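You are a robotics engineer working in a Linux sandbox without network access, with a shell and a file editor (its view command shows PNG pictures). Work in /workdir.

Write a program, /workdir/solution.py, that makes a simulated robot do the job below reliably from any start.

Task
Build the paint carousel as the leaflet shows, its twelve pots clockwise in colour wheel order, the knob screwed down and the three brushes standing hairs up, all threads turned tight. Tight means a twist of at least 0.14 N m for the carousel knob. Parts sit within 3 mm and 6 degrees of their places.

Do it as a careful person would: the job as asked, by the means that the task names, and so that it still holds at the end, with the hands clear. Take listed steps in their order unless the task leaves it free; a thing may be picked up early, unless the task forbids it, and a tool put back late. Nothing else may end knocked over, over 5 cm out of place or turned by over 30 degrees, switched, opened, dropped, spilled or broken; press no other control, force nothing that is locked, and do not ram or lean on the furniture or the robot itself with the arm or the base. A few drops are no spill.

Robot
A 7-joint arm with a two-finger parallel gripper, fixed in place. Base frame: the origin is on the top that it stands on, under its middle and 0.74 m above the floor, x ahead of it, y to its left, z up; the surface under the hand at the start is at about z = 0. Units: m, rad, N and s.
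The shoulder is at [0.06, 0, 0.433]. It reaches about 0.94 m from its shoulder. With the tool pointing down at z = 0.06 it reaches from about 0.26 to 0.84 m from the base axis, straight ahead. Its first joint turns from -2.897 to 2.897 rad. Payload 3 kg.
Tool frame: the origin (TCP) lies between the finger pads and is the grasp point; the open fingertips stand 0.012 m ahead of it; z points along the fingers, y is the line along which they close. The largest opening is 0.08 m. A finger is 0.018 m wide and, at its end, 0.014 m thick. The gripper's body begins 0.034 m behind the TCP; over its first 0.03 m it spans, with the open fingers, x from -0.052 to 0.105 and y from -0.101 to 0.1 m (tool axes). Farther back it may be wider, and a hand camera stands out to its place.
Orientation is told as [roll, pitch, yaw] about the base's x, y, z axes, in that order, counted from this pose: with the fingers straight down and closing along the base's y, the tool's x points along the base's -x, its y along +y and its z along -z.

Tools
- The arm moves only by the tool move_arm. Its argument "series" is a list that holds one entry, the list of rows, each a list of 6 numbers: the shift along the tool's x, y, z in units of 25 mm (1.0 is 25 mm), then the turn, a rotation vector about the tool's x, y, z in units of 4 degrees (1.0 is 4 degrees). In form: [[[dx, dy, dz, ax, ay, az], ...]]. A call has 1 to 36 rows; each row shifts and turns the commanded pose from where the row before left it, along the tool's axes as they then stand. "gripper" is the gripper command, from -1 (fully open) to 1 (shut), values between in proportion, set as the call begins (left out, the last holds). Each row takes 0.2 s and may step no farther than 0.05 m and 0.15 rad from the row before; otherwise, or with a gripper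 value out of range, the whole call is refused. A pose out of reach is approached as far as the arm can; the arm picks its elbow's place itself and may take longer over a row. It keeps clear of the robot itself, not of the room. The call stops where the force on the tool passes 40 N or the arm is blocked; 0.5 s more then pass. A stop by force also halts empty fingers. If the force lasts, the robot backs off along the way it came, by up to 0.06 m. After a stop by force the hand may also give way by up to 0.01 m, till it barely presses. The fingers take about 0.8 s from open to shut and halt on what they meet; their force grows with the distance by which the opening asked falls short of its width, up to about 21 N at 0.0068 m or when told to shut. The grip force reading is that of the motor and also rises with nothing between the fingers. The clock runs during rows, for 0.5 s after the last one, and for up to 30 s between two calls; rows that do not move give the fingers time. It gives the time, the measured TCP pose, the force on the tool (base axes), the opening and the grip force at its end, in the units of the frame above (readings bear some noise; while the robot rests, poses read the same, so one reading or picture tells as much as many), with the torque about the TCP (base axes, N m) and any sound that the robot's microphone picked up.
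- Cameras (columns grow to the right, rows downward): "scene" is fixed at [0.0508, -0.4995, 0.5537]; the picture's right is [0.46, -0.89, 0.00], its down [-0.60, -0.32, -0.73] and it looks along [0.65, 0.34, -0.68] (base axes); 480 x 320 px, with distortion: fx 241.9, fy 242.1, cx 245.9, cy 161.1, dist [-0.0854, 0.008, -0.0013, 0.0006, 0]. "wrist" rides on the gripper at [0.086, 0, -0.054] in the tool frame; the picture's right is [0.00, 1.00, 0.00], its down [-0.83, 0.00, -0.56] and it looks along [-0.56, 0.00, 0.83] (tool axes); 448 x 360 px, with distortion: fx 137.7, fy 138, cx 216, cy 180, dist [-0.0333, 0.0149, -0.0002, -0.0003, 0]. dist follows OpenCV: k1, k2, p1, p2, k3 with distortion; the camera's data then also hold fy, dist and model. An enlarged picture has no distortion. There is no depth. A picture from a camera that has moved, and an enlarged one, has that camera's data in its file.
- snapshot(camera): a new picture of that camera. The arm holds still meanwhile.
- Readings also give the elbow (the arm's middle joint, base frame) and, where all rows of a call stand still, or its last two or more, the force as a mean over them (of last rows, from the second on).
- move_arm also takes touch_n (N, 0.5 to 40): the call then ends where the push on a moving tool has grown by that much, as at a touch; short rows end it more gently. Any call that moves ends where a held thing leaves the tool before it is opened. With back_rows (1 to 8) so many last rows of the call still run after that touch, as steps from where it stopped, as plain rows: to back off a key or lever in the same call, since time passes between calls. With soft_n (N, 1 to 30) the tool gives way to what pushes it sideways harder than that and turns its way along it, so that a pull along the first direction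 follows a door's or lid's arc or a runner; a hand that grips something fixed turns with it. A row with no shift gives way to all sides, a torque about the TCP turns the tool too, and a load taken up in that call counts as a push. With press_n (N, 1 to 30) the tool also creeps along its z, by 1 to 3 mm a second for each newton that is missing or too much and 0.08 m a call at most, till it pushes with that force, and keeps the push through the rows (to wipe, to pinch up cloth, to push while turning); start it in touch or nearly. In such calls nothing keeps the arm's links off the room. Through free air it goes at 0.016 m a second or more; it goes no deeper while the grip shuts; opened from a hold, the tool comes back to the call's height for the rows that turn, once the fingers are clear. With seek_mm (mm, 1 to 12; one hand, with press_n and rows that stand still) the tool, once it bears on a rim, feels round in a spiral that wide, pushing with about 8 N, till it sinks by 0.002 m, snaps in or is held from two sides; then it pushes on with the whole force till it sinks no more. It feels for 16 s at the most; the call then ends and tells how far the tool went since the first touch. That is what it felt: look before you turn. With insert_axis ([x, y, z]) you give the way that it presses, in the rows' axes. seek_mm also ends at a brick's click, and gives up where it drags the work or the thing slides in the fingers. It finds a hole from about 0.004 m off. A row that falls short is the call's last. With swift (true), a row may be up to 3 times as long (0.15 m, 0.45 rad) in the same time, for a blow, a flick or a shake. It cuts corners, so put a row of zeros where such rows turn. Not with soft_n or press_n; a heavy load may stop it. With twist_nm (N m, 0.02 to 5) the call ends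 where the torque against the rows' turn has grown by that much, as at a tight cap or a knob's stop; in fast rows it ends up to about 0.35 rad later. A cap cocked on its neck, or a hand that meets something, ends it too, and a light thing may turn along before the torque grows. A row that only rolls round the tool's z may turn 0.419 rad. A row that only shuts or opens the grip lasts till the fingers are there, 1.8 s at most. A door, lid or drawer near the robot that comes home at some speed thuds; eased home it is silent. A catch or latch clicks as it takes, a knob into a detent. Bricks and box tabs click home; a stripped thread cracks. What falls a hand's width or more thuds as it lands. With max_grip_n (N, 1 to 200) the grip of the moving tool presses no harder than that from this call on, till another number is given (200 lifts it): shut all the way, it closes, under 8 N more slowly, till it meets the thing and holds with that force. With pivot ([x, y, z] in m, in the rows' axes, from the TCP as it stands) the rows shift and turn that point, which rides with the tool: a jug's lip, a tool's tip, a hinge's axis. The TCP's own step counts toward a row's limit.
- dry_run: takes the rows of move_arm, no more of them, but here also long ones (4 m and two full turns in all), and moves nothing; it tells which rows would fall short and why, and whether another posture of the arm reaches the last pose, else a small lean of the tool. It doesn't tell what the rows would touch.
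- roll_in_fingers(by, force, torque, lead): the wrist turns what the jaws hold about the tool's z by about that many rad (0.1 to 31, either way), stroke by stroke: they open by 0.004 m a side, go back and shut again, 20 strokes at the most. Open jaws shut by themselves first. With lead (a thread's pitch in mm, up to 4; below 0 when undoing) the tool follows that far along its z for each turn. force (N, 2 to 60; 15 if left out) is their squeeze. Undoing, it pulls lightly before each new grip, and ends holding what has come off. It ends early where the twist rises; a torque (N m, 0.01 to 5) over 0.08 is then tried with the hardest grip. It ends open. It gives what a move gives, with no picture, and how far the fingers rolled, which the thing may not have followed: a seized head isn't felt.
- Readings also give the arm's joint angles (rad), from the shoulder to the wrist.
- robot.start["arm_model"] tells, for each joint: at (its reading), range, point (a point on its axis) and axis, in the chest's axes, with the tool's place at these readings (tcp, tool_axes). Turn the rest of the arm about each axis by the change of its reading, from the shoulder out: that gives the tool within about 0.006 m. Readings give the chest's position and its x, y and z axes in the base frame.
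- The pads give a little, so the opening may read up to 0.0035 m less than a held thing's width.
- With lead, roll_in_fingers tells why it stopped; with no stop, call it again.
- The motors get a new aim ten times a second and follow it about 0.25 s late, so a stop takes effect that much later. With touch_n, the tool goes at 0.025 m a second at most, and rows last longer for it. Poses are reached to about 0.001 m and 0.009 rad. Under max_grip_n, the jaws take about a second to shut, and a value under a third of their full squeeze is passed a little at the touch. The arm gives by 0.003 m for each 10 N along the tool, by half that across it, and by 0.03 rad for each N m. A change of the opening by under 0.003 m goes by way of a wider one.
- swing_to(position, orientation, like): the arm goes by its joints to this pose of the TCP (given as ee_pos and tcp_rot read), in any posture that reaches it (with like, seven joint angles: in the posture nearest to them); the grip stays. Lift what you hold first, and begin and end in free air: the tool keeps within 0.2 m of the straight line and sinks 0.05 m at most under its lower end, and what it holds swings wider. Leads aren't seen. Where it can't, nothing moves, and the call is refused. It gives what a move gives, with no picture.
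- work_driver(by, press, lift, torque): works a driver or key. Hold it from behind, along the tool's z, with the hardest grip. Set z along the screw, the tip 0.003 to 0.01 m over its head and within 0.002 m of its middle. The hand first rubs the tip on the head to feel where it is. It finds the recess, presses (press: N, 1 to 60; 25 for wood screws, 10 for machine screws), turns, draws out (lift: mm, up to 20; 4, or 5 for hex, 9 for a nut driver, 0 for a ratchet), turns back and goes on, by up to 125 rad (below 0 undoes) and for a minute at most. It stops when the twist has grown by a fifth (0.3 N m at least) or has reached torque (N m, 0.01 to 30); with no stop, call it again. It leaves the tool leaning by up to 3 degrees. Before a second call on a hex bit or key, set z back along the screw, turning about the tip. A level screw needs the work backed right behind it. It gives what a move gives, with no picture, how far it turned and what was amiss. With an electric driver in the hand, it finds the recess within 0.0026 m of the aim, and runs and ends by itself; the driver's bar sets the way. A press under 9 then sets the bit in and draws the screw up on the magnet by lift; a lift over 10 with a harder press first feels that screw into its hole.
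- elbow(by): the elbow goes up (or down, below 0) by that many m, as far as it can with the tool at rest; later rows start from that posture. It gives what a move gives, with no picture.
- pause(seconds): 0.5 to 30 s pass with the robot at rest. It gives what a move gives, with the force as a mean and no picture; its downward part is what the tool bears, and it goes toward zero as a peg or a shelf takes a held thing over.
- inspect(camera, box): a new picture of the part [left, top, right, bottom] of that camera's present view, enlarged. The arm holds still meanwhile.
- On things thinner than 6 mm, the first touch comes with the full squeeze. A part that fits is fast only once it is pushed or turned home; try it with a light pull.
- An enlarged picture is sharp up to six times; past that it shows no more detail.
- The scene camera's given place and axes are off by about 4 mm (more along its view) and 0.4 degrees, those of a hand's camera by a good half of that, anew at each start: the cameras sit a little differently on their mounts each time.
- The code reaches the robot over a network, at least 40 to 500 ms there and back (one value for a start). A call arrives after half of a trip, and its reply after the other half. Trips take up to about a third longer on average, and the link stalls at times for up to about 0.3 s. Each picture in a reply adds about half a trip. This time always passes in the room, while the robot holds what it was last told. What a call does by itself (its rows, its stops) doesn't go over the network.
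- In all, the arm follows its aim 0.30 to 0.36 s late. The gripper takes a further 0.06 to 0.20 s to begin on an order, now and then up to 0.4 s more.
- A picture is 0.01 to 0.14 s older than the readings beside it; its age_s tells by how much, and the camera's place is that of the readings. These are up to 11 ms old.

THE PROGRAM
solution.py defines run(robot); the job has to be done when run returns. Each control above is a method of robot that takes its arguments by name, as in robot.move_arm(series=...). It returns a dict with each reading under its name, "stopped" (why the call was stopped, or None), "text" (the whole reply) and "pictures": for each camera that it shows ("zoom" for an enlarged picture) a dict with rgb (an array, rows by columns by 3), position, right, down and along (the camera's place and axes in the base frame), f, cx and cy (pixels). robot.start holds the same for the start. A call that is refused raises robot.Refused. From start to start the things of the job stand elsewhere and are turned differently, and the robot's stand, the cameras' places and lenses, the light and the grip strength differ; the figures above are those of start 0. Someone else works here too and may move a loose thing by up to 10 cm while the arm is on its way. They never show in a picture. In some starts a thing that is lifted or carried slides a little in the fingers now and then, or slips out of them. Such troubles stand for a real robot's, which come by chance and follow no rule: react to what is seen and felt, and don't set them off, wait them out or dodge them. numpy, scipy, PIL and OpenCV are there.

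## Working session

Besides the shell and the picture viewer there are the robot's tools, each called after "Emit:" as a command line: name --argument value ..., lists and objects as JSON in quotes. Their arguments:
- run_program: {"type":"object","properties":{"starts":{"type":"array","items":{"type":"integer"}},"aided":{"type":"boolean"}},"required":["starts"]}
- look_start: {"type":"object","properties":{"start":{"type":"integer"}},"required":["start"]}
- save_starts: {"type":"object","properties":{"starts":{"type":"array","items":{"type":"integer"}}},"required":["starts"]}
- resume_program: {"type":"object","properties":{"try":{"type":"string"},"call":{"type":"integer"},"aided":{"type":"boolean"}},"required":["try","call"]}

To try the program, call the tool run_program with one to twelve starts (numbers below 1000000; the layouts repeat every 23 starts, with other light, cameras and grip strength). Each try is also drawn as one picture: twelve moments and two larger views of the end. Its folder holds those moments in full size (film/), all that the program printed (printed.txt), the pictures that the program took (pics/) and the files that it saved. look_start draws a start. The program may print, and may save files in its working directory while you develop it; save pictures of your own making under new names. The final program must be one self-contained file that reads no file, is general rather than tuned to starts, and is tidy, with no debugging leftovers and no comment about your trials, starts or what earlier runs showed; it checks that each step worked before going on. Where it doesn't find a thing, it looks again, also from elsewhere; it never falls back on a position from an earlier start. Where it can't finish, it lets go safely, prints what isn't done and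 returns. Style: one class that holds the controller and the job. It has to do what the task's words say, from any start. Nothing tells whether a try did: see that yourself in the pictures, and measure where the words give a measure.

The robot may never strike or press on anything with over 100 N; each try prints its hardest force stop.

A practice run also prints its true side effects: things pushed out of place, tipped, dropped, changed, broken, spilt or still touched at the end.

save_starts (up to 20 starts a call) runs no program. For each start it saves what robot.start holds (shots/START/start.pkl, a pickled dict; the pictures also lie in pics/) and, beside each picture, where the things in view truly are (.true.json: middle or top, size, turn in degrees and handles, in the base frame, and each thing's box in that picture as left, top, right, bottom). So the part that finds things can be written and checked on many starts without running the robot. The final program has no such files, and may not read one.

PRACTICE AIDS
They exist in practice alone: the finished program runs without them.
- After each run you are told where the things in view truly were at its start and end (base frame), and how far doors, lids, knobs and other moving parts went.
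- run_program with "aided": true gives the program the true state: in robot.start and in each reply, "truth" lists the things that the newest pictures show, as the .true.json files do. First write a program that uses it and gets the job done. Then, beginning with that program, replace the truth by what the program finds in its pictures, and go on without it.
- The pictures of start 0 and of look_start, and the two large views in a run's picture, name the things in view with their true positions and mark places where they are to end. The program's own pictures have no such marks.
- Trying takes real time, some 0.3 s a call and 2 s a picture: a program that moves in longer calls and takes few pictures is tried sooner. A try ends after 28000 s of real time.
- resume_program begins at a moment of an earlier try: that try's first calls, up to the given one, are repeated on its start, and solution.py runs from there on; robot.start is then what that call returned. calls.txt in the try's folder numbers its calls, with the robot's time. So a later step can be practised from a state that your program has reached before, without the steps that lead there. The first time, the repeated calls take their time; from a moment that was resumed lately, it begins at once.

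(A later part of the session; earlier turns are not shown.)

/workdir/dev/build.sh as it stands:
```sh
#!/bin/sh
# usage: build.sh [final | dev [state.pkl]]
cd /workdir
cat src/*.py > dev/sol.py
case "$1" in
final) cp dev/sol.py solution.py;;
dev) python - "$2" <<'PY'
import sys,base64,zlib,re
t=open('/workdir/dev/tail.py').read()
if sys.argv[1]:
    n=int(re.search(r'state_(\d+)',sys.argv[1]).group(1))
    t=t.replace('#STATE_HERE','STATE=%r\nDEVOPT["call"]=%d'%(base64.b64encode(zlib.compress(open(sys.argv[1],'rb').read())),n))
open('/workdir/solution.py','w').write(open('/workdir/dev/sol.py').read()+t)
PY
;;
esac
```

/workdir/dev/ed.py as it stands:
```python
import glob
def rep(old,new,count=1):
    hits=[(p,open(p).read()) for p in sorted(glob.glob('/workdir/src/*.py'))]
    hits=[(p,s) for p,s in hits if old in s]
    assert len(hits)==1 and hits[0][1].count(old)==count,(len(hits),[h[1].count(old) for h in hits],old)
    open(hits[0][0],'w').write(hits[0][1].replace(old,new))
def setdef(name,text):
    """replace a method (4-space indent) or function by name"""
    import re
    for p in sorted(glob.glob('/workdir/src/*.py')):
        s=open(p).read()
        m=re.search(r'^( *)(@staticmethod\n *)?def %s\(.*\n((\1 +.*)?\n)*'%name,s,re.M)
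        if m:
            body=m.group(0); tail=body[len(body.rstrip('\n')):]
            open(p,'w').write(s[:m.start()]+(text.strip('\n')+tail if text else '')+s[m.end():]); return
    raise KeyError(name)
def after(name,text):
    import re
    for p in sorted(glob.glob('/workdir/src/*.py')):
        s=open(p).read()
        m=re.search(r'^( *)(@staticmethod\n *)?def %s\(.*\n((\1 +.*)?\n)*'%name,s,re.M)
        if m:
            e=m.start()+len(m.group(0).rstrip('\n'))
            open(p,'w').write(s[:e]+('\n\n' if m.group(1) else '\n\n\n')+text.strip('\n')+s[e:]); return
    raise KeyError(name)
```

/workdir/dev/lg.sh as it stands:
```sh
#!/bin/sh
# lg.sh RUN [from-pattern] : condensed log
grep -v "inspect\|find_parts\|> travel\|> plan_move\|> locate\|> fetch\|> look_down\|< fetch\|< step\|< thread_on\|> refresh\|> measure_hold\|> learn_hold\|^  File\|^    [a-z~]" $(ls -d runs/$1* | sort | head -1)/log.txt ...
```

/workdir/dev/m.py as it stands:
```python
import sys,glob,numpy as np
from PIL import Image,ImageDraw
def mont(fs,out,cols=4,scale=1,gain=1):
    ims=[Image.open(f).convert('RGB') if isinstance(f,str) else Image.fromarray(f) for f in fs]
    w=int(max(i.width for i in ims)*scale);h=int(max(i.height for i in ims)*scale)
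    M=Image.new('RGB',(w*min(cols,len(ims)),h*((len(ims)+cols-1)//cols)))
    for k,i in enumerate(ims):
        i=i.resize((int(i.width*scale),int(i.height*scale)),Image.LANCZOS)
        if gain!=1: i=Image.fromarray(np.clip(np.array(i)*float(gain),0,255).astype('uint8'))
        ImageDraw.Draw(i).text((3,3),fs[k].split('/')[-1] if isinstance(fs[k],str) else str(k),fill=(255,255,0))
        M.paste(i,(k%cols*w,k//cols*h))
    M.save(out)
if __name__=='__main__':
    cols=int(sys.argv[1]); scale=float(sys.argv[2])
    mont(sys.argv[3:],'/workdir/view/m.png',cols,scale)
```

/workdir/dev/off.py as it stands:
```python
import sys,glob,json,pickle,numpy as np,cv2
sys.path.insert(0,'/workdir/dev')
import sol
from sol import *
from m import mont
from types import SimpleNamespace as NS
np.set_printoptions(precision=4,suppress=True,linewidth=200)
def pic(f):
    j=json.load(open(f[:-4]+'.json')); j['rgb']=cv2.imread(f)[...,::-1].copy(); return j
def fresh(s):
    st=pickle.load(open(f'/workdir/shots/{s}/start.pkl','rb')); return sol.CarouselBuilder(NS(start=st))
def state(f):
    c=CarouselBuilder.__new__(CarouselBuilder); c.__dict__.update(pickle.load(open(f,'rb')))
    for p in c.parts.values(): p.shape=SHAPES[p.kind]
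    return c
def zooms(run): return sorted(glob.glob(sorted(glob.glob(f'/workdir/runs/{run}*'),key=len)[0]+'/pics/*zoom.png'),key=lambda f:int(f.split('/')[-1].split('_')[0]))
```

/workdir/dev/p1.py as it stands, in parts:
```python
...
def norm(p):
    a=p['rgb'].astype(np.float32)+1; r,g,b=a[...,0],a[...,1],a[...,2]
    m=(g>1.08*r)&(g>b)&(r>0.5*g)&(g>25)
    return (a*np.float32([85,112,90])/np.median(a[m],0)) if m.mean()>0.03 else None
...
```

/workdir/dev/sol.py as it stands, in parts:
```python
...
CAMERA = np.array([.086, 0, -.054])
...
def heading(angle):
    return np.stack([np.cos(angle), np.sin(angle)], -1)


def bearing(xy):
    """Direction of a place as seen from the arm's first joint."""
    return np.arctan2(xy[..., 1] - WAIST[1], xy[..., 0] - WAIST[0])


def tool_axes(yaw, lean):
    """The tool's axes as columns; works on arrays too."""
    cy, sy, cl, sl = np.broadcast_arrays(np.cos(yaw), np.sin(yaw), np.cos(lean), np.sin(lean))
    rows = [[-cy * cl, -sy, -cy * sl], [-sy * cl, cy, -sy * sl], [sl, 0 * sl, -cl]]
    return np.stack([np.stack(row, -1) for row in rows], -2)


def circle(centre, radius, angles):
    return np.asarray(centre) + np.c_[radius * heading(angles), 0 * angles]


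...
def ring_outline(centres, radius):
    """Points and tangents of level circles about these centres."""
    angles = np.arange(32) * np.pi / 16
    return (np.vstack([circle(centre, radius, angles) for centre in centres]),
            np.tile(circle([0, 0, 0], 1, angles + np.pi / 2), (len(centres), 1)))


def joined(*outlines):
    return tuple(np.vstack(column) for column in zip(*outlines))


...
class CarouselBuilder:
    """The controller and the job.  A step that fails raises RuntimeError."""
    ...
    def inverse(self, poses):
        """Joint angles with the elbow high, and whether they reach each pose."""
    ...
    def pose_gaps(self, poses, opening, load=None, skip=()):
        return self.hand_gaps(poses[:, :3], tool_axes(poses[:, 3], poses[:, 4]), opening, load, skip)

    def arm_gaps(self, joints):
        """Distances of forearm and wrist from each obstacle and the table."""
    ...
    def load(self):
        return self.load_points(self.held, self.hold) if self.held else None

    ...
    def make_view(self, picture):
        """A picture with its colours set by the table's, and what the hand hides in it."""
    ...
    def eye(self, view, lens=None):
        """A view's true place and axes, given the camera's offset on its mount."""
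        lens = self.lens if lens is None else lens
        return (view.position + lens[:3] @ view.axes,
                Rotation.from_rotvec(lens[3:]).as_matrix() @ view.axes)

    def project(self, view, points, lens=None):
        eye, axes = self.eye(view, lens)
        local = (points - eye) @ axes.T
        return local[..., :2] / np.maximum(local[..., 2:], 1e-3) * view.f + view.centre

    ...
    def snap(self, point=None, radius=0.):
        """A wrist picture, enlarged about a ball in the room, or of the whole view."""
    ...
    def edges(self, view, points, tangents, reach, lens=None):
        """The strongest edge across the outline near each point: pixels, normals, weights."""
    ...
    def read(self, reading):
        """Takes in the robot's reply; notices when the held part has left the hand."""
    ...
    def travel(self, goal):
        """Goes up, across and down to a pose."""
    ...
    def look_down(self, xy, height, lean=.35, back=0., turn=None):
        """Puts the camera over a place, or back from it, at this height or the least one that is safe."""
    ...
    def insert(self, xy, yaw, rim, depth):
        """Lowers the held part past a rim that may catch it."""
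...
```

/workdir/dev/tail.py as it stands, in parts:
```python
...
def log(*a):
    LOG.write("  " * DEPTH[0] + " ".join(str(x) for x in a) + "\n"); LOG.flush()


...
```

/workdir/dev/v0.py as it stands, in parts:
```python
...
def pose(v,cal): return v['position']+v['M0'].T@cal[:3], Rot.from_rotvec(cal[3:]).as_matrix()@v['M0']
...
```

View /workdir/runs/027_start10/film.png

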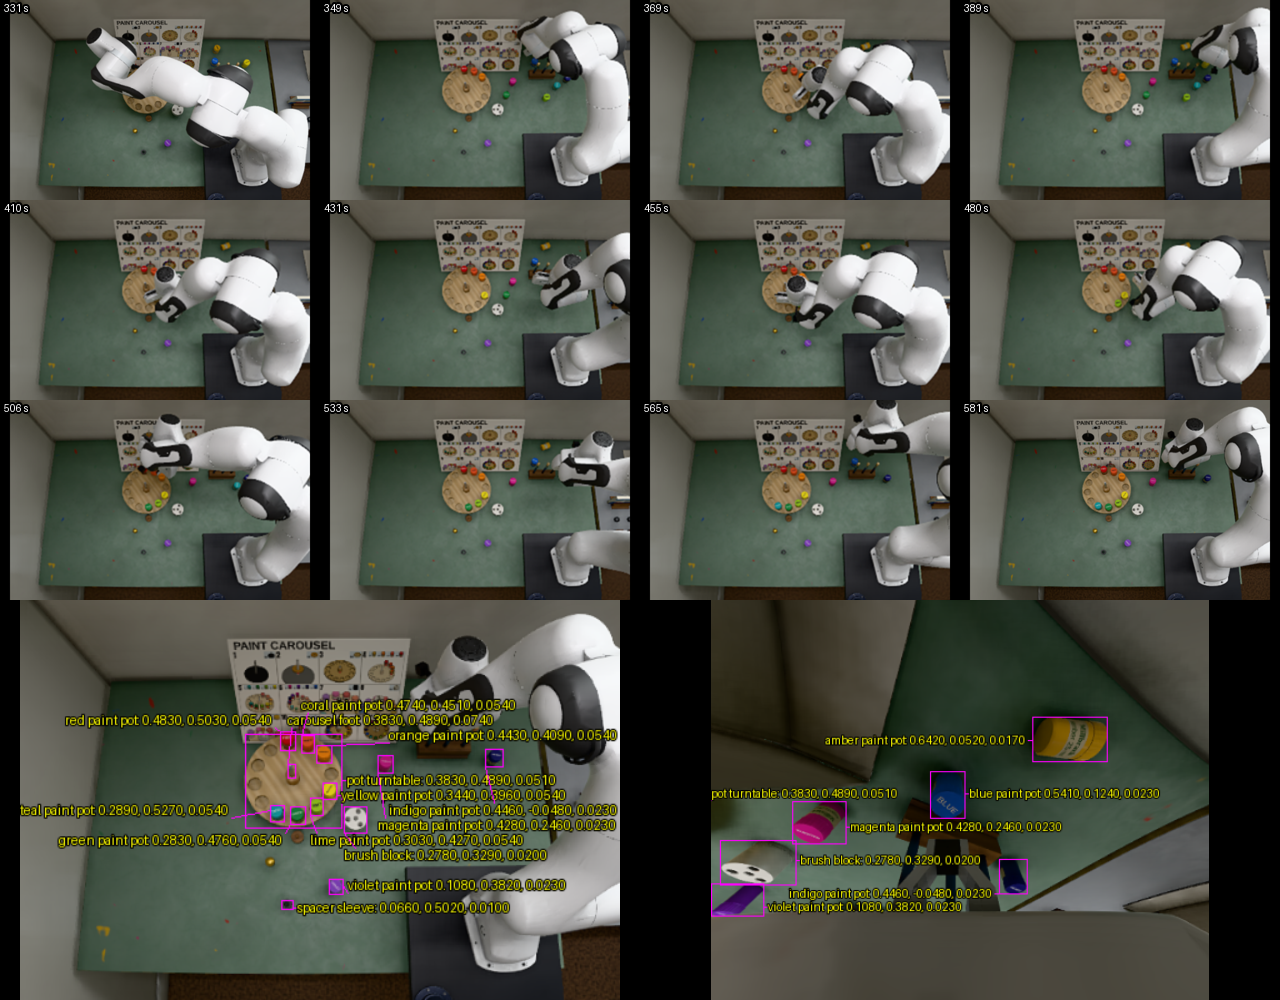

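```bash
cd /workdir
cat > dev/opt.py <<'E'
CarouselBuilder.seat_pot = lambda self, pot: None
E
sed -i "s#open('/workdir/dev/sol.py').read()+t)#open('/workdir/dev/sol.py').read()+t+open('/workdir/dev/opt.py').read())#" dev/build.sh; sh dev/build.sh dev runs/024_start10/state_0211.pkl; tail -3 solution.py
```

```text
        log(traceback.format_exc()); print(traceback.format_exc()[-120:])
    log("cpu total %.0f" % time.process_time())
CarouselBuilder.seat_pot = lambda self, pot: None
```

Emit:
resume_program --try "024_start10" --call 211 --aided true

```text
start 10: the program ran to its end; ended at 784 s after 85 calls; force stops 0; side effects: none; picture: runs/028_start10/film.png
truly, at the start (base frame, m): carousel foot middle [0.383, 0.489, 0.074], turned -12.0 degrees; bronze washer middle [0.237, 0.478, 0.014], turned -71.0 degrees; pot turntable middle [0.3, 0.784, 0.024], turned 20.0 degrees; red paint pot middle [0.21, 0.104, 0.023], turned -41.0 degrees; coral paint pot middle [0.321, -0.018, 0.023], turned -153.0 degrees; orange paint pot middle [0.149, 0.442, 0.023], turned -104.0 degrees; amber paint pot middle [0.62, 0.105, 0.023], turned -163.0 degrees; yellow paint pot middle [0.534, -0.052, 0.023], turned 116.0 degrees; lime paint pot middle [0.341, 0.074, 0.023], turned 94.0 degrees; green paint pot middle [0.354, 0.283, 0.023], turned -97.0 degrees; teal paint pot middle [0.404, 0.014, 0.023], turned 177.0 degrees; blue paint pot middle [0.542, 0.123, 0.023], turned -114.0 degrees; indigo paint pot middle [0.446, -0.048, 0.023], turned -98.0 degrees; violet paint pot middle [0.108, 0.382, 0.023], turned -138.0 degrees; magenta paint pot middle [0.428, 0.246, 0.023], turned 82.0 degrees; spacer sleeve middle [0.066, 0.502, 0.01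], turned -168.0 degrees
truly, at the end (base frame, m): carousel foot middle [0.383, 0.488, 0.074], turned -13.0 degrees; pot turntable middle [0.383, 0.489, 0.051], turned -144.0 degrees; red paint pot middle [0.484, 0.5, 0.054], turned -87.0 degrees; coral paint pot middle [0.474, 0.448, 0.054], turned 98.0 degrees; orange paint pot middle [0.442, 0.408, 0.054], turned 88.0 degrees; amber paint pot middle [0.62, 0.105, 0.023], turned -163.0 degrees; yellow paint pot middle [0.534, -0.052, 0.023], turned 116.0 degrees; lime paint pot middle [0.341, 0.074, 0.023], turned 94.0 degrees; green paint pot middle [0.354, 0.283, 0.023], turned -97.0 degrees; teal paint pot middle [0.404, 0.014, 0.023], turned 177.0 degrees; blue paint pot middle [0.542, 0.123, 0.023], turned -114.0 degrees; indigo paint pot middle [0.446, -0.048, 0.023], turned -98.0 degrees; violet paint pot middle [0.108, 0.382, 0.023], turned -138.0 degrees; magenta paint pot middle [0.428, 0.246, 0.023], turned 82.0 degrees; brush block middle [0.384, 0.488, 0.115], turned 97.0 degrees; stencil brush middle [0.477, 0.133, 0.08], turned -90.0 degrees
plan_travel
    raise RuntimeError("there is no clear way for the arm")
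RuntimeError: there is no clear way for the arm
```

```bash
cd /workdir; sh dev/lg.sh 028_start10 "> step sleeve" 200 | grep -v "^> release\|follow_moves\|^< take\|^! " | cut -c1-185
```

```text
> step sleeve
> thread_on sleeve
> take sleeve [0.3827 0.4886] 0.0750 [0.7200,0.8500,0.4500,0.2500,0,-0.2500,-0.4500]
< plan_move plan([0.0668 0.5013 0.0174 1.6271 0.45  ] cost 0.01 nfull 1 nempty 1)  
#212 t=334 rows=3 {gripper:0.0000} [0.4028, 0.5471, 0.2207] F [0.21, -0.28, 0.08] w 0.04 0.2  
#213 t=338 rows=18 {} [0.0664, 0.5016, 0.0901] F [0.5, -0.6, 0.2] w 0.04 0.1  
#214 t=339 rows=2 {} [0.0666, 0.5016, 0.0825] F [-0.6, 0.3, -0.7] w 0.04 0.1  
fit locate [0.0652 0.5022] support 0.79
< locate [0.0652 0.5022]  TRUE@216 {'centre': [0.066, 0.502, 0.01], 'yaw': -168.0, 'tilt': 0, 'foot_top_z': [0.0, 0.02]} 
#217 t=341 rows=2 {} [0.0657, 0.5026, 0.0826] F [0.2, -0.6, -0.1] w 0.04 0.0  
#218 t=344 rows=8 {touch_n:4.0000} [0.0645, 0.502, 0.0183] F [0.3, -0.1, -0.7] w 0.04 0.2  
#219 t=346 rows=2 {} [0.0656, 0.5019, 0.0173] F [0.1, -0.8, -0.1] w 0.04 0.0  
#220 t=347 rows=3 {gripper:1.0000} [0.0656, 0.5019, 0.0173] F [-0.16, -0.03, 0.09] w 0.023 41.6  
fit learn_hold [-0.     -0.0002] support 0.54
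< learn_hold  hold([-0.     -0.0002  0.0173] 0.450) TRUE@221 {'centre': [0.065, 0.502, 0.01], 'yaw': -168.0, 'tilt': 0, 'foot_top_z': [0.0, 0.02]} ES
#222 t=349 rows=3 {} [0.0649, 0.5015, 0.0251] F [0.5, 0.5, -0.6] w 0.023 41.0  
#223 t=351 rows=4 {} [0.0653, 0.5029, 0.0851] F [0.0, -0.3, -0.3] w 0.023 40.5  
> bring [0.3827 0.4886] 0.0750
#224 t=352 rows=2 {} [0.0654, 0.5032, 0.0929] F [0.9, 0.0, -0.1] w 0.023 41.3  
#225 t=356 rows=16 {} [0.3829, 0.4885, 0.2055] F [0.4, -0.8, -1.4] w 0.023 40.6  
fit measure_hold [-0.0001 -0.0002] support 0.87
< measure_hold False hold([-0.     -0.0002  0.0173] 0.450) TRUE@226 {'centre': [0.383, 0.489, 0.198], 'yaw': 160.0, 'tilt': 0, 'foot_top_z': [0.188, 0.208]} ES
< bring plan([0.3827 0.4886 0.1123 1.057  0.45  ] cost 3.35 nfull 1 nempty 1)  
> insert [0.3827 0.4886] 1.0570 0.1470 0.0060
#227 t=358 rows=7 {touch_n:4.0000} [0.3828, 0.4882, 0.1762] F [0.0, 0.1, -0.9] w 0.023 40.5  
#228 t=360 rows=3 {touch_n:4.0000} [0.3827, 0.4893, 0.1694] F [-0.3, 0.0, 0.1] w 0.023 41.3  
fit measure_hold [-0.0001 -0.0002] support 0.87
< measure_hold False hold([-0.     -0.0002  0.0173] 0.450) TRUE@229 {'centre': [0.383, 0.49, 0.162], 'yaw': 159.0, 'tilt': 0, 'foot_top_z': [0.152, 0.172]} ES
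#230 t=362 rows=8 {touch_n:4.0000} [0.3836, 0.4881, 0.1569] F [0.4, 0.6, -0.4] w 0.023 41.1  
> lower 0.0950 False
#231 t=365 rows=10 {touch_n:6.0000} [0.3832, 0.4884, 0.1119] F [0.2, -0.7, -0.5] w 0.023 40.9  
#232 t=367 rows=3 {gripper:0.0000} [0.3832, 0.4884, 0.1119] F [-0.18, 0.03, -0.07] w 0.0403 0.1  
#233 t=368 rows=3 {} [0.3836, 0.4885, 0.1237] F [0.1, 0.3, -0.6] w 0.0403 0.1  
#234 t=370 rows=5 {} [0.384, 0.4892, 0.2064] F [1.3, 0.2, 0.3] w 0.0403 0.1  
> step block
> thread_on block
> take block [0.3827 0.4886] 0.0950 [0.7200,0.8500,0.4500,0.2500,0,-0.2500,-0.4500]
< plan_move plan([0.2782 0.3282 0.03   0.1813 0.45  ] cost 0.47 nfull 1 nempty 1)  
#235 t=372 rows=3 {gripper:-0.8500} [0.384, 0.4892, 0.2063] F [0.06, -0.09, -0.09] w 0.0738 0.1  
#236 t=375 rows=11 {} [0.2777, 0.3279, 0.0908] F [-0.2, -0.6, 0.2] w 0.0738 0.1  
#237 t=376 rows=2 {} [0.2786, 0.3279, 0.0825] F [-0.9, -0.1, -0.4] w 0.0738 0.0  
fit locate [0.2768 0.3291] support 0.94
< locate [0.2768 0.3291]  TRUE@239 {'centre': [0.278, 0.329, 0.02], 'yaw': 97.0, 'tilt': 0, 'foot_top_z': [0.0, 0.04]} 
#240 t=378 rows=2 {} [0.2765, 0.3302, 0.0825] F [-0.2, -0.2, -0.7] w 0.0738 0.2  
#241 t=379 rows=2 {} [0.2765, 0.3279, 0.0824] F [0.4, -1.2, 0.2] w 0.0738 0.1  
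#242 t=382 rows=7 {touch_n:4.0000} [0.2767, 0.329, 0.0309] F [0.3, -0.3, -0.3] w 0.0738 0.0  
#243 t=384 rows=2 {} [0.2777, 0.3291, 0.0303] F [0.1, 0.0, 0.7] w 0.0738 0.1  
#244 t=385 rows=2 {} [0.2768, 0.3294, 0.0299] F [0.4, 0.6, -0.3] w 0.0738 0.1  
#245 t=387 rows=3 {gripper:1.0000} [0.2768, 0.3294, 0.03] F [-0.35, -0.15, 0.17] w 0.0574 41.3  
fit learn_hold [-0.0001 -0.0002] support 0.86
< learn_hold  hold([-0.0001 -0.0002  0.03  ] 0.456) TRUE@246 {'centre': [0.278, 0.33, 0.02], 'yaw': 97.0, 'tilt': 0, 'foot_top_z': [0.0, 0.04]} ES
#247 t=388 rows=3 {} [0.276, 0.3293, 0.0378] F [0.0, 0.7, -1.7] w 0.0574 40.7  
#248 t=390 rows=4 {} [0.2774, 0.3284, 0.0976] F [-0.4, -0.5, -0.7] w 0.0574 40.8  
> bring [0.3827 0.4886] 0.0950
#249 t=392 rows=4 {} [0.2774, 0.328, 0.1548] F [-0.8, 0.7, -0.9] w 0.0574 41.2  
#250 t=394 rows=10 {} [0.3822, 0.4895, 0.2195] F [-0.8, -0.6, -2.1] w 0.0574 41.2  
> swing [0.3827 0.4886 0.219  0.1843 0.456 ] [0.9007 0.5793 0.0037 1.7796 0.3205 1.1555 0.5341]
#251 swing_to t=396 rows=  [0.3824, 0.4889, 0.2186] F [-0.2, -0.6, -1.0] w 0.0574 40.9  
#252 pause t=397 rows= {seconds:0.5000} [0.3825, 0.4888, 0.2185] F [0.07, -0.2, -0.8] w 0.0574 40.8  
< swing True  
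fit measure_hold [-0.0001 -0.0001] support 0.92
< measure_hold False hold([-0.0001 -0.0002  0.03  ] 0.456) TRUE@253 {'centre': [0.384, 0.489, 0.208], 'yaw': 98.0, 'tilt': 0, 'foot_top_z': [0.188, 0.228]} ES
< bring plan([0.3827 0.4886 0.125  0.1843 0.456 ] cost 0.25 nfull 1 nempty 1)  
> insert [0.3827 0.4886] 0.1843 0.1470 0.0060
#254 t=400 rows=7 {touch_n:4.0000} [0.3828, 0.4885, 0.1895] F [0.2, -1.4, -0.5] w 0.0574 41.0  
#255 t=401 rows=3 {touch_n:4.0000} [0.3828, 0.4883, 0.1825] F [-0.1, -0.1, -1.8] w 0.0574 40.7  
fit measure_hold [-0.0001 -0.0001] support 0.87
< measure_hold False hold([-0.0001 -0.0002  0.03  ] 0.456) TRUE@256 {'centre': [0.384, 0.489, 0.172], 'yaw': 97.0, 'tilt': 0, 'foot_top_z': [0.152, 0.193]} ES
#257 t=404 rows=8 {touch_n:4.0000} [0.3824, 0.4886, 0.1694] F [0.2, 0.3, -0.8] w 0.0574 41.2  
> lower 0.0950 True
#258 t=406 rows=10 {touch_n:6.0000} [0.3828, 0.4881, 0.1287] F [-2.4, 0.5, 1.3] w 0.0574 40.2  
#259 t=408 rows=5 {touch_n:3.0000} [0.3829, 0.4881, 0.1253] F [-0.5, 0.5, -0.4] w 0.0574 40.9 STOP row 5 touch
#260 t=410 rows=3 {gripper:-0.8500} [0.3829, 0.4881, 0.1253] F [-0.1, -0.04, 0.21] w 0.0741 0.0  
#261 t=411 rows=4 {} [0.3831, 0.4883, 0.1375] F [-0.7, -0.4, -0.6] w 0.0741 0.0  
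#262 t=413 rows=5 {} [0.3824, 0.4882, 0.2186] F [-0.1, -0.5, 0.2] w 0.0741 0.0  
> step knob
> screw_knob knob
> take knob [0.3827 0.4886] 0.1360 [0]
< plan_move plan([0.173  0.5468 0.0155 0.4769 0.    ] cost 0.00 nfull 1 nempty 1)  
#263 t=415 rows=3 {gripper:0.0000} [0.3824, 0.4882, 0.2184] F [-0.01, -0.11, 0.06] w 0.0406 0.0  
#264 t=418 rows=12 {} [0.1732, 0.5483, 0.0906] F [0.0, -1.2, 0.2] w 0.0406 0.1  
#265 t=420 rows=2 {} [0.1729, 0.5463, 0.0802] F [0.0, -0.3, 0.4] w 0.0406 0.1  
fit locate [0.1732 0.5475] support 0.76
< locate [0.1732 0.5475]  TRUE@267 {'centre': [0.172, 0.547, 0.01], 'yaw': -5.0, 'tilt': 0, 'foot_top_z': [0.0, 0.02]} 
#268 t=421 rows=2 {} [0.1734, 0.5481, 0.0796] F [0.2, 0.2, 0.9] w 0.0406 0.1  
#269 t=425 rows=8 {touch_n:4.0000} [0.174, 0.5473, 0.0158] F [-0.2, 0.7, -0.5] w 0.0406 0.0  
#270 t=426 rows=2 {} [0.1731, 0.5471, 0.016] F [0.8, -0.2, -0.1] w 0.0406 0.1  
#271 t=428 rows=3 {gripper:1.0000} [0.1732, 0.5471, 0.0159] F [-0.02, -0.22, 0.15] w 0.0232 41.0  
fit learn_hold [-0.0027 -0.    ] support 0.72
< learn_hold  hold([-0.0027 -0.      0.0159] -0.004) TRUE@272 {'centre': [0.172, 0.547, 0.01], 'yaw': -5.0, 'tilt': 0, 'foot_top_z': [0.0, 0.02]} ES
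#273 t=430 rows=3 {} [0.1729, 0.547, 0.0231] F [0.3, -0.1, 0.3] w 0.0232 41.0  
#274 t=431 rows=4 {} [0.1732, 0.5484, 0.084] F [-0.6, -0.3, 0.1] w 0.0232 40.9  
> bring [0.3827 0.4886] 0.1360
#275 t=433 rows=2 {} [0.1731, 0.5486, 0.0909] F [0.9, -0.1, -1.0] w 0.0232 41.1  
#276 t=436 rows=12 {} [0.3816, 0.4884, 0.2045] F [-1.1, -0.6, -0.1] w 0.0228 41.2  
fit measure_hold [-0.0025  0.    ] support 0.85
< measure_hold False hold([-0.0027 -0.      0.0159] -0.004) TRUE@277 {'centre': [0.38, 0.488, 0.199], 'yaw': -38.0, 'tilt': 1, 'foot_top_z': [0.189, 0.209]} ES
< bring plan([ 0.3827  0.4886  0.1519  0.0971 -0.004 ] cost 1.82 nfull 1 nempty 1)  
> insert [0.3827 0.4886] 0.0971 0.1470 0.0030
#278 t=438 rows=7 {touch_n:4.0000} [0.3807, 0.4897, 0.1761] F [0.0, 1.0, 0.0] w 0.0228 40.9  
#279 t=440 rows=3 {touch_n:4.0000} [0.38, 0.4877, 0.1672] F [-0.1, -0.9, -0.4] w 0.0228 41.2  
fit measure_hold [-0.0026  0.    ] support 0.91
< measure_hold False hold([-0.0027 -0.      0.0159] -0.004) TRUE@280 {'centre': [0.379, 0.488, 0.161], 'yaw': -38.0, 'tilt': 0, 'foot_top_z': [0.151, 0.171]} ES
#281 t=442 rows=6 {touch_n:4.0000} [0.3802, 0.4882, 0.1628] F [-0.6, 0.2, -0.3] w 0.0228 40.9 STOP row 5 touch
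fit measure_hold [-0.0025  0.0001] support 0.91
< measure_hold False hold([-0.0027 -0.      0.0159] -0.004) TRUE@282 {'centre': [0.379, 0.488, 0.157], 'yaw': -38.0, 'tilt': 0, 'foot_top_z': [0.147, 0.167]} ES
> seek
#283 t=452 rows=3 {press_n:7,seek_mm:3,insert_axis:[0.0040,0.0020,1.0000]} [0.3843, 0.4887, 0.1595] F [-0.24, -0.65, 6.32] w 0.0228 40.6 STOP row 3: it sank and bears again, or is held 
#284 roll_in_fingers t=516 rows= {by:18,force:15,torque:0.1900,lead:1.2500} [0.3831, 0.4884, 0.1557] F [-0.02, -0.08, 0.09] w 0.036 0.1  {'fingers rolled': 17.104, 'strokes': 6}
#285 roll_in_fingers t=584 rows= {by:18,force:15,torque:0.1900,lead:1.2500} [0.3831, 0.4886, 0.1531] F [-0.11, -0.19, 0.2] w 0.036 0.1  {'fingers rolled': 15.708, 'strokes': 6}
#286 roll_in_fingers t=647 rows= {by:18,force:15,torque:0.1900,lead:1.2500} [0.3831, 0.4889, 0.153] F [0.02, -0.1, -0.07] w 0.0362 0.0  {'fingers rolled': 12.566, 'strokes': 6}
#287 roll_in_fingers t=709 rows= {by:18,force:15,torque:0.1900,lead:1.2500} [0.3833, 0.4872, 0.1522] F [-0.14, -0.08, 0.09] w 0.0374 0.1  {'fingers rolled': 12.566, 'strokes': 5}
#288 roll_in_fingers t=772 rows= {by:18,force:15,torque:0.1900,lead:1.2500} [0.3831, 0.4887, 0.153] F [-0.26, -0.15, 0.14] w 0.0374 0.1  {'fingers rolled': 12.566, 'strokes': 5}
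#289 t=773 rows=3 {gripper:1.0000} [0.3831, 0.4887, 0.153] F [-0.09, -0.05, 0.32] w 0.0227 40.8  
#290 t=775 rows=3 {} [0.3831, 0.4887, 0.153] F [0.33, -0.14, -0.02] w 0.0227 40.7  
#291 t=776 rows=3 {} [0.3831, 0.4887, 0.153] F [-0.07, -0.43, 0.1] w 0.0226 41.0  
#292 t=778 rows=3 {} [0.3831, 0.4886, 0.153] F [0.73, -0.42, 0.12] w 0.0225 41.1  
#293 t=779 rows=3 {} [0.3831, 0.4885, 0.153] F [0.27, -0.5, 0.36] w 0.0225 41.3  
#294 t=780 rows=3 {} [0.3831, 0.4884, 0.153] F [-0.36, -1.13, 0.19] w 0.0227 41.0  
#295 t=782 rows=3 {gripper:0.0000} [0.3831, 0.4883, 0.1529] F [-0.15, -0.39, -0.06] w 0.0394 0.1  
#296 t=784 rows=4 {} [0.3835, 0.4882, 0.2029] F [-0.1, -0.1, -0.1] w 0.0394 0.0  
> step brush 1
> stand_brush brush 1
> read_block
Traceback (most recent call last):
(up, across, down), posture = self.plan_travel(goal)
~~~~~~~~~~~~~~~~^^^^^^
RuntimeError: there is no clear way for the arm

cpu total 13
```

```bash
cd /workdir; grep "#28[3-9]\|#29[0-5]" runs/028_start10/log.txt | sed 's/^ *//' | cut -c1-330; grep -h "roll_in" runs/016*/printed.txt runs/016*/log.txt 2>/dev/null | cut -c1-400 | head; ls runs/028_start10 | tr '\n' ' '; cd runs/028_start10; python ../../dev/m.py 3 0.8 f0267* f0272* f0277* f0216* f0221* f0226*
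```

```text
#283 move_arm t=452 rows=3 {press_n:7,seek_mm:3,insert_axis:[0.0040,0.0020,1.0000]} [0.3843, 0.4887, 0.1595] F [-0.24, -0.65, 6.32] T [0.04, -0.02, 0.0] w 0.0228 40.6 STOP stopped in row 3: it sank and bears again, or is held from t {'the tool went since the first touch': [0.0043, 0.0008, -0.0033], 'stopped in row 3': 'it sank a
#284 roll_in_fingers t=516 rows= {by:18,force:15,torque:0.1900,lead:1.2500} [0.3831, 0.4884, 0.1557] F [-0.02, -0.08, 0.09] T [-0.01, 0.02, 0.0] w 0.036 0.1  {'fingers rolled': 17.104, 'strokes': 6}
#285 roll_in_fingers t=584 rows= {by:18,force:15,torque:0.1900,lead:1.2500} [0.3831, 0.4886, 0.1531] F [-0.11, -0.19, 0.2] T [-0.03, 0.01, 0.02] w 0.036 0.1  {'fingers rolled': 15.708, 'strokes': 6}
#286 roll_in_fingers t=647 rows= {by:18,force:15,torque:0.1900,lead:1.2500} [0.3831, 0.4889, 0.153] F [0.02, -0.1, -0.07] T [-0.05, -0.03, -0.03] w 0.0362 0.0  {'fingers rolled': 12.566, 'strokes': 6}
#287 roll_in_fingers t=709 rows= {by:18,force:15,torque:0.1900,lead:1.2500} [0.3833, 0.4872, 0.1522] F [-0.14, -0.08, 0.09] T [0.01, 0.01, 0.05] w 0.0374 0.1  {'fingers rolled': 12.566, 'strokes': 5}
#288 roll_in_fingers t=772 rows= {by:18,force:15,torque:0.1900,lead:1.2500} [0.3831, 0.4887, 0.153] F [-0.26, -0.15, 0.14] T [-0.01, 0.01, 0.03] w 0.0374 0.1  {'fingers rolled': 12.566, 'strokes': 5}
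#289 move_arm t=773 rows=3 {gripper:1.0000} [0.3831, 0.4887, 0.153] F [-0.09, -0.05, 0.32] T [-0.03, 0.02, -0.01] w 0.0227 40.8  
#290 move_arm t=775 rows=3 {} [0.3831, 0.4887, 0.153] F [0.33, -0.14, -0.02] T [0.01, -0.02, 0.11] w 0.0227 40.7  
#291 move_arm t=776 rows=3 {} [0.3831, 0.4887, 0.153] F [-0.07, -0.43, 0.1] T [-0.02, 0.03, 0.08] w 0.0226 41.0  
#292 move_arm t=778 rows=3 {} [0.3831, 0.4886, 0.153] F [0.73, -0.42, 0.12] T [0.0, 0.04, 0.14] w 0.0225 41.1  
#293 move_arm t=779 rows=3 {} [0.3831, 0.4885, 0.153] F [0.27, -0.5, 0.36] T [0.03, 0.04, 0.3] w 0.0225 41.3  
#294 move_arm t=780 rows=3 {} [0.3831, 0.4884, 0.153] F [-0.36, -1.13, 0.19] T [0.0, -0.01, 0.41] w 0.0227 41.0  
#295 move_arm t=782 rows=3 {gripper:0.0000} [0.3831, 0.4883, 0.1529] F [-0.15, -0.39, -0.06] T [0.02, -0.01, -0.01] w 0.0394 0.1  
calls.txt f0216_locate.jpg f0221_learn_hold.jpg f0226_measure_hold.jpg f0229_measure_hold.jpg f0239_locate.jpg f0246_learn_hold.jpg f0253_measure_hold.jpg f0256_measure_hold.jpg f0267_locate.jpg f0272_learn_hold.jpg f0277_measure_hold.jpg f0280_measure_hold.jpg f0282_measure_hold.jpg film film.png log.txt pics printed.txt solution.py state_0211.pkl state_0234.pkl state_0262.pkl state_0296.pkl 
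```

View /workdir/view/m.png

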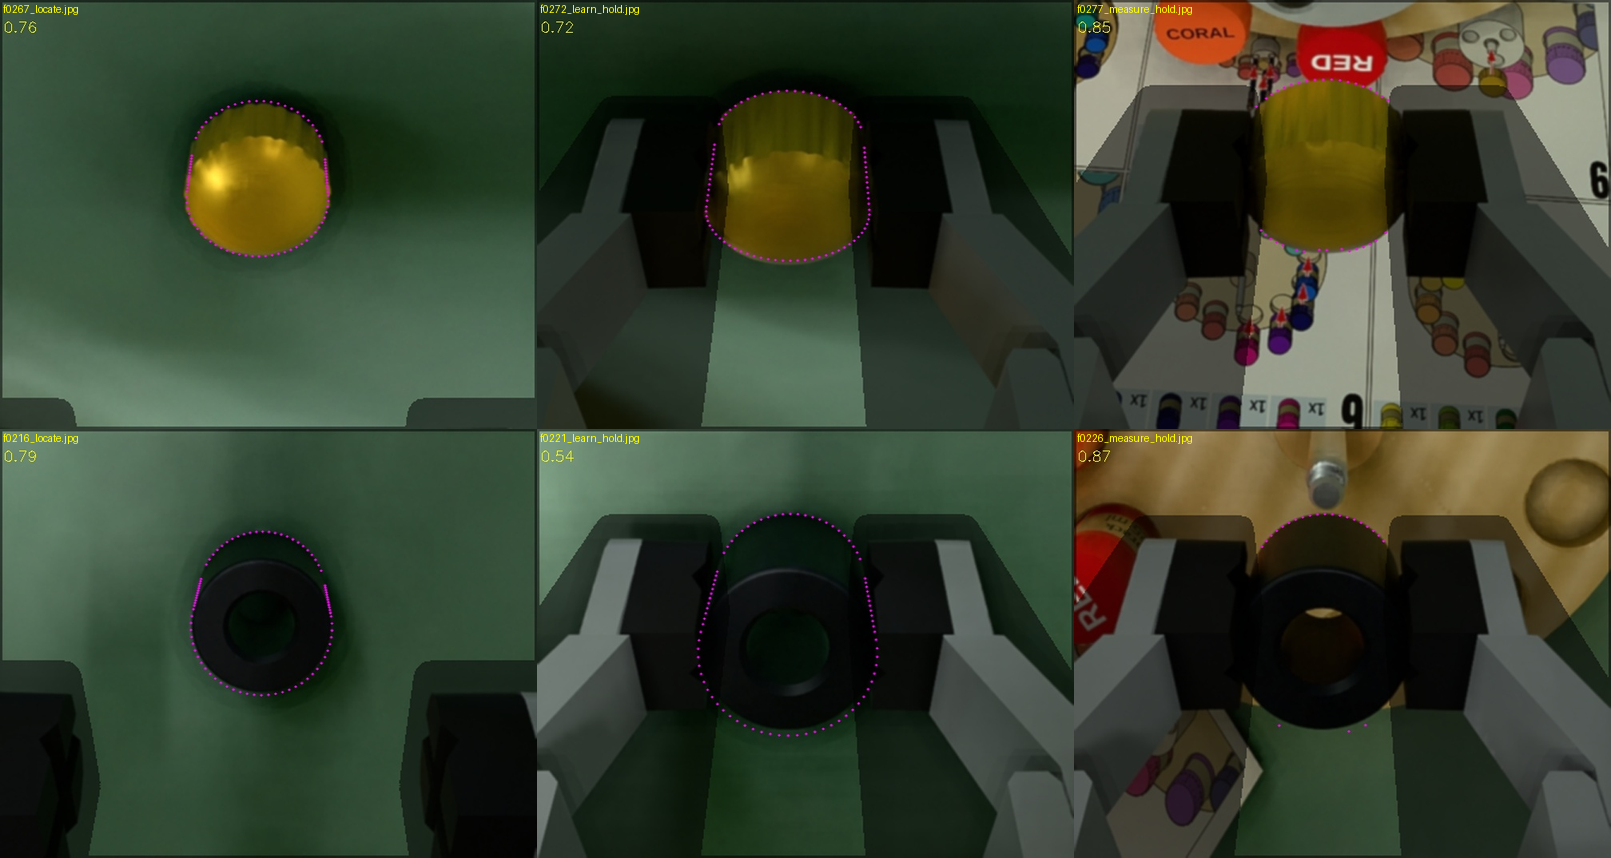

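```bash
cd /workdir/dev; python - <<'E'
from off import *
c=state('/workdir/runs/028_start10/state_0296.pkl')
print(c.pose,c.joints,bearing(c.pose)); print(c.inverse(c.pose[None]))
E
cat > opt.py <<'E'
def exp(self):
    import json
    meta=[]
    for name,zc,dist in (("knob",.034,.105),("sleeve",.034,.105),("washer",.036,.125),("green",.036,.135),("block",.036,.15),("turntable",.04,.23),("brush 1",.06,.14),("brush 1",.13,.14),("brush 3",.1,.2)):
        p=self.parts[name]
        h=p.shape.solids[-1][2]
        if zc<.1 and name!="brush 3":
            try:
                self.look_down(p.xy,max(.17,h+.13)); self.snap(np.r_[p.xy,p.z+h],p.shape.face[0]+.012); meta.append((name,"top",self.robot.n))
            except RuntimeError as e: log(e)
        yaws=bearing(p.xy)+np.arange(-1.7,3.3,.1); done=[]
        for lean in (-.85,-.7,-.5):
            cam=np.c_[p.xy-dist*heading(yaws),zc+0*yaws+(lean+.85)*.06]
            poses=np.c_[cam-tool_axes(yaws,lean)@CAMERA,yaws,lean+0*yaws]
            g=np.min([self.pose_gaps(poses+[0,0,dz,0,0],.08).min(1) for dz in (0,.03,.06,.1)],0)
            j,r=self.inverse(poses); ok=r&(g>.012)&(self.arm_gaps(j).min(1)>.02)
            for k in np.flatnonzero(ok):
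                if len(done)<2 and all(abs(yaws[k]-y)>.7 for y in done):
                    try:
                        self.travel(poses[k]); self.read(self.robot.pause(seconds=.5))
                        self.snap(np.r_[p.xy,p.z+h/2 if p.kind!="brush" else zc-.005],max(p.shape.face[0],min(h/2,.03 if zc!=.1 else .08))+.008); meta.append((name,"side",self.robot.n)); done.append(yaws[k])
                    except RuntimeError as e: log(e)
    pickle.dump(meta,open("meta.pkl","wb"))
CarouselBuilder.build=exp
E
cd ..; sh dev/build.sh dev runs/024_start10/state_0037.pkl
```

```text
[ 0.3835  0.4882  0.2029 -1.531   0.005 ] [ 1.756  0.634 -0.78   2.053  0.679  0.723  2.07 ] 0.985587805766001
(array([[ 1.6313,  0.5687, -0.6482,  2.0646,  0.5506,  0.677 ,  2.0169]]), array([False]))
```

Emit:
resume_program --try "024_start10" --call 37 --aided true

```text
start 10: the program ran to its end; ended at 286 s after 121 calls; force stops 0; side effects: none; picture: runs/029_start10/film.png
truly, at the start (base frame, m): carousel foot middle [0.383, 0.489, 0.074], turned -12.0 degrees; bronze washer middle [0.237, 0.478, 0.014], turned -71.0 degrees; pot turntable middle [0.3, 0.784, 0.024], turned 20.0 degrees; red paint pot middle [0.21, 0.104, 0.023], turned -41.0 degrees; coral paint pot middle [0.321, -0.018, 0.023], turned -153.0 degrees; orange paint pot middle [0.149, 0.442, 0.023], turned -104.0 degrees; amber paint pot middle [0.62, 0.105, 0.023], turned -163.0 degrees; yellow paint pot middle [0.534, -0.052, 0.023], turned 116.0 degrees; lime paint pot middle [0.341, 0.074, 0.023], turned 94.0 degrees; green paint pot middle [0.354, 0.283, 0.023], turned -97.0 degrees; teal paint pot middle [0.404, 0.014, 0.023], turned 177.0 degrees; blue paint pot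 middle [0.542, 0.123, 0.023], turned -114.0 degrees; indigo paint pot middle [0.446, -0.048, 0.023], turned -98.0 degrees; violet paint pot middle [0.108, 0.382, 0.023], turned -138.0 degrees; magenta paint pot middle [0.428, 0.246, 0.023], turned 82.0 degrees; spacer sleeve middle [0.066, 0.502, 0.01], turned -168.0 degrees
truly, at the end (base frame, m): carousel foot middle [0.383, 0.489, 0.074], turned -12.0 degrees; bronze washer middle [0.237, 0.478, 0.014], turned -71.0 degrees; pot turntable middle [0.3, 0.784, 0.024], turned 20.0 degrees; red paint pot middle [0.21, 0.104, 0.023], turned -41.0 degrees; coral paint pot middle [0.321, -0.018, 0.023], turned -153.0 degrees; orange paint pot middle [0.149, 0.442, 0.023], turned -104.0 degrees; amber paint pot middle [0.62, 0.105, 0.023], turned -163.0 degrees; yellow paint pot middle [0.534, -0.052, 0.023], turned 116.0 degrees; lime paint pot middle [0.341, 0.074, 0.023], turned 94.0 degrees; green paint pot middle [0.354, 0.283, 0.023], turned -97.0 degrees; teal paint pot middle [0.404, 0.014, 0.023], turned 177.0 degrees; blue paint pot middle [0.542, 0.123, 0.023], turned -114.0 degrees; indigo paint pot middle [0.446, -0.048, 0.023], turned -98.0 degrees; violet paint pot middle [0.108, 0.382, 0.023], turned -138.0 degrees; magenta paint pot middle [0.428, 0.246, 0.023], turned 82.0 degrees; spacer sleeve middle [0.066, 0.502, 0.01], turned -168.0 degrees
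```

```bash
cd /workdir/dev; cat > a4.py <<'E'
from off import *
R='/workdir/runs/029_start10'
c=state('/workdir/runs/024_start10/state_0037.pkl'); c.opening=.08
meta=pickle.load(open(R+'/meta.pkl','rb')); Z=zooms('029_start10')
Z=Z[-len(meta):]
V=[c.make_view(pic(f)) for f in Z]
if __name__=='__main__':
    print([(m[0],m[1]) for m in meta],len(Z))
    mont([np.clip(v.rgb*1.1,0,255).astype('uint8') for v in V],'/workdir/view/m.png',6,.66)
E
python a4.py
```

```text
[('knob', 'top'), ('knob', 'side'), ('knob', 'side'), ('sleeve', 'top'), ('sleeve', 'side'), ('sleeve', 'side'), ('washer', 'top'), ('washer', 'side'), ('washer', 'side'), ('green', 'top'), ('green', 'side'), ('block', 'top'), ('block', 'side'), ('block', 'side'), ('turntable', 'top'), ('turntable', 'side'), ('turntable', 'side'), ('brush 1', 'side'), ('brush 1', 'side'), ('brush 1', 'side'), ('brush 1', 'side'), ('brush 3', 'side'), ('brush 3', 'side')] 23
```

View /workdir/view/m.png

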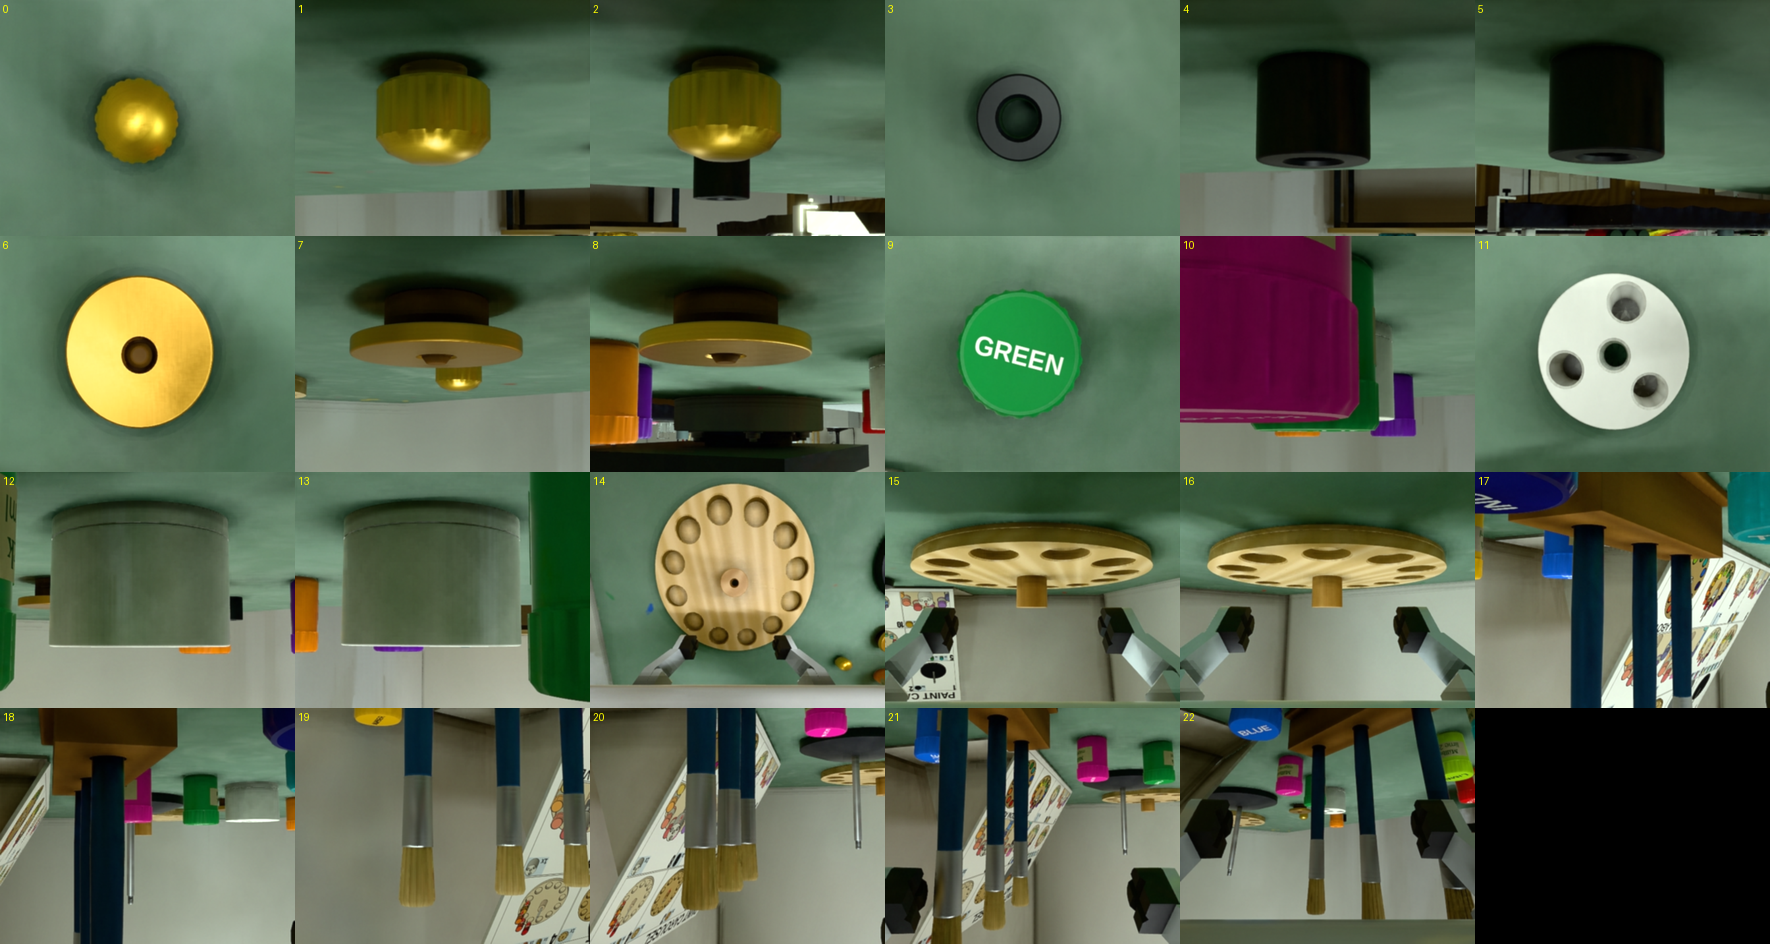

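```bash
cd /workdir/dev; cat > /tmp/e.py <<'E'
import sys; sys.path.insert(0,'/workdir/dev')
from ed import *
setdef('outline','''
def outline(shape, eye, count=96):
    """Points and tangents of a part's edges as they show from eye, all in the part's own frame."""
    skin = np.vstack([circle([0, 0, z], radius, np.arange(96) * np.pi / 48) for radius, z in shape.profile])
    ahead = skin.mean(0) - eye
    across = np.linalg.svd(ahead[None])[2][1:]
    flat = (skin - eye) @ across.T / ((skin - eye) @ ahead)[:, None]
    hull = cv2.convexHull(np.float32(flat), returnPoints=False)[:, 0]
    hull = np.r_[hull, hull[0]]
    length = np.r_[0, np.cumsum(np.linalg.norm(np.diff(flat[hull], axis=0), axis=1))]
    stations = (np.arange(count) + .5) / count * length[-1]
    points = np.stack([np.interp(stations, length, column) for column in skin[hull].T], 1)
    tangents = np.diff(skin[hull], axis=0)[np.searchsorted(length, stations) - 1]
    return joined((points, tangents / np.linalg.norm(tangents, axis=1, keepdims=True)),
                  *[ring_outline([[0, 0, z]], radius) for radius, z in shape.marks if eye[2] > z + .03])
''')
E
python /tmp/e.py; sh build.sh; cat > a5.py <<'E'
from a4 import *
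def fitprof(views,xy,z,make,p0,reaches=(.002,.001,.001,.0005,.0005),axis=None):
    x=np.r_[xy,p0]
    def pts(x,v):
        sh=make(x[2:]); o=np.r_[x[:2],z]; P,T=outline(sh,c.eye(v)[0]-o); return P+o,T
    for reach in reaches:
        E=[c.edges(v,*pts(x,v),max(2.,round(reach*v.f/np.linalg.norm(v.position-np.r_[x[:2],z])))) for v in views]
        def res(y): return np.concatenate([((c.project(v,pts(y,v)[0])-e.pixels)*e.normals).sum(1)*e.weights for v,e in zip(views,E)]+[(y[2:]-p0)/.002])
        x=least_squares(res,x,loss='cauchy',x_scale=1e-3,diff_step=None,max_nfev=20,jac=lambda y:np.stack([(res(y+d)-res(y-d))/1e-4 for d in np.eye(len(y))*5e-5],1)).x
    ims=[]
    for v in views:
        im=cv2.resize(np.clip(v.rgb*1.2,0,255).astype('uint8'),None,fx=1.5,fy=1.5)
        for p in (c.project(v,pts(x,v)[0])+.5)*1.5-.5: cv2.circle(im,tuple(int(round(q*16)) for q in p),20,(255,0,255),-1,cv2.LINE_AA,4)
        ims.append(im)
    return x,ims
S=lambda prof,marks=():NS(profile=prof,marks=marks)
if __name__=='__main__':
    ims=[]
    x,i=fitprof(V[0:3],c.parts['knob'].xy,0,lambda p:S([(p[0],p[1]),(p[0],p[2]),(p[3],p[4]),(p[5],p[6])]),np.array([.012,.004,.015,.008,.0185,.004,.02])); print('knob',x*1e3); ims+=i
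    x,i=fitprof(V[3:6],c.parts['sleeve'].xy,0,lambda p:S([(p[0],p[1]),(p[0],p[2])],[(p[3],.02)]),np.array([.012,.0,.02,.0065])); print('sleeve',x*1e3); ims+=i
    x,i=fitprof(V[6:9],c.parts['washer'].xy,.012,lambda p:S([(p[0],p[1]),(p[0],p[2])],[(p[3],.005)]),np.array([.026,.0,.005,.0062])); print('washer',x*1e3); ims+=i
    x,i=fitprof(V[11:14],c.parts['block'].xy,0,lambda p:S([(p[0],p[1]),(p[0],p[2])],[(p[3],.04)]),np.array([.029,.0,.04,.0062])); print('block',x*1e3); ims+=i
    mont(ims,'/workdir/view/m.png',6,.47)
E
python a5.py
```

```text
knob [171.376  546.476   11.8972   4.3962  15.0933   9.6111  17.9185   4.6612  20.1795]
sleeve [ 65.0105 501.9961  11.9032  -0.1612  19.9019   6.6114]
washer [236.1302 477.5983  25.4342   0.1729   5.0782   6.2072]
block [277.3854 328.8302  28.6466   0.1152  39.4695   5.0473]
```

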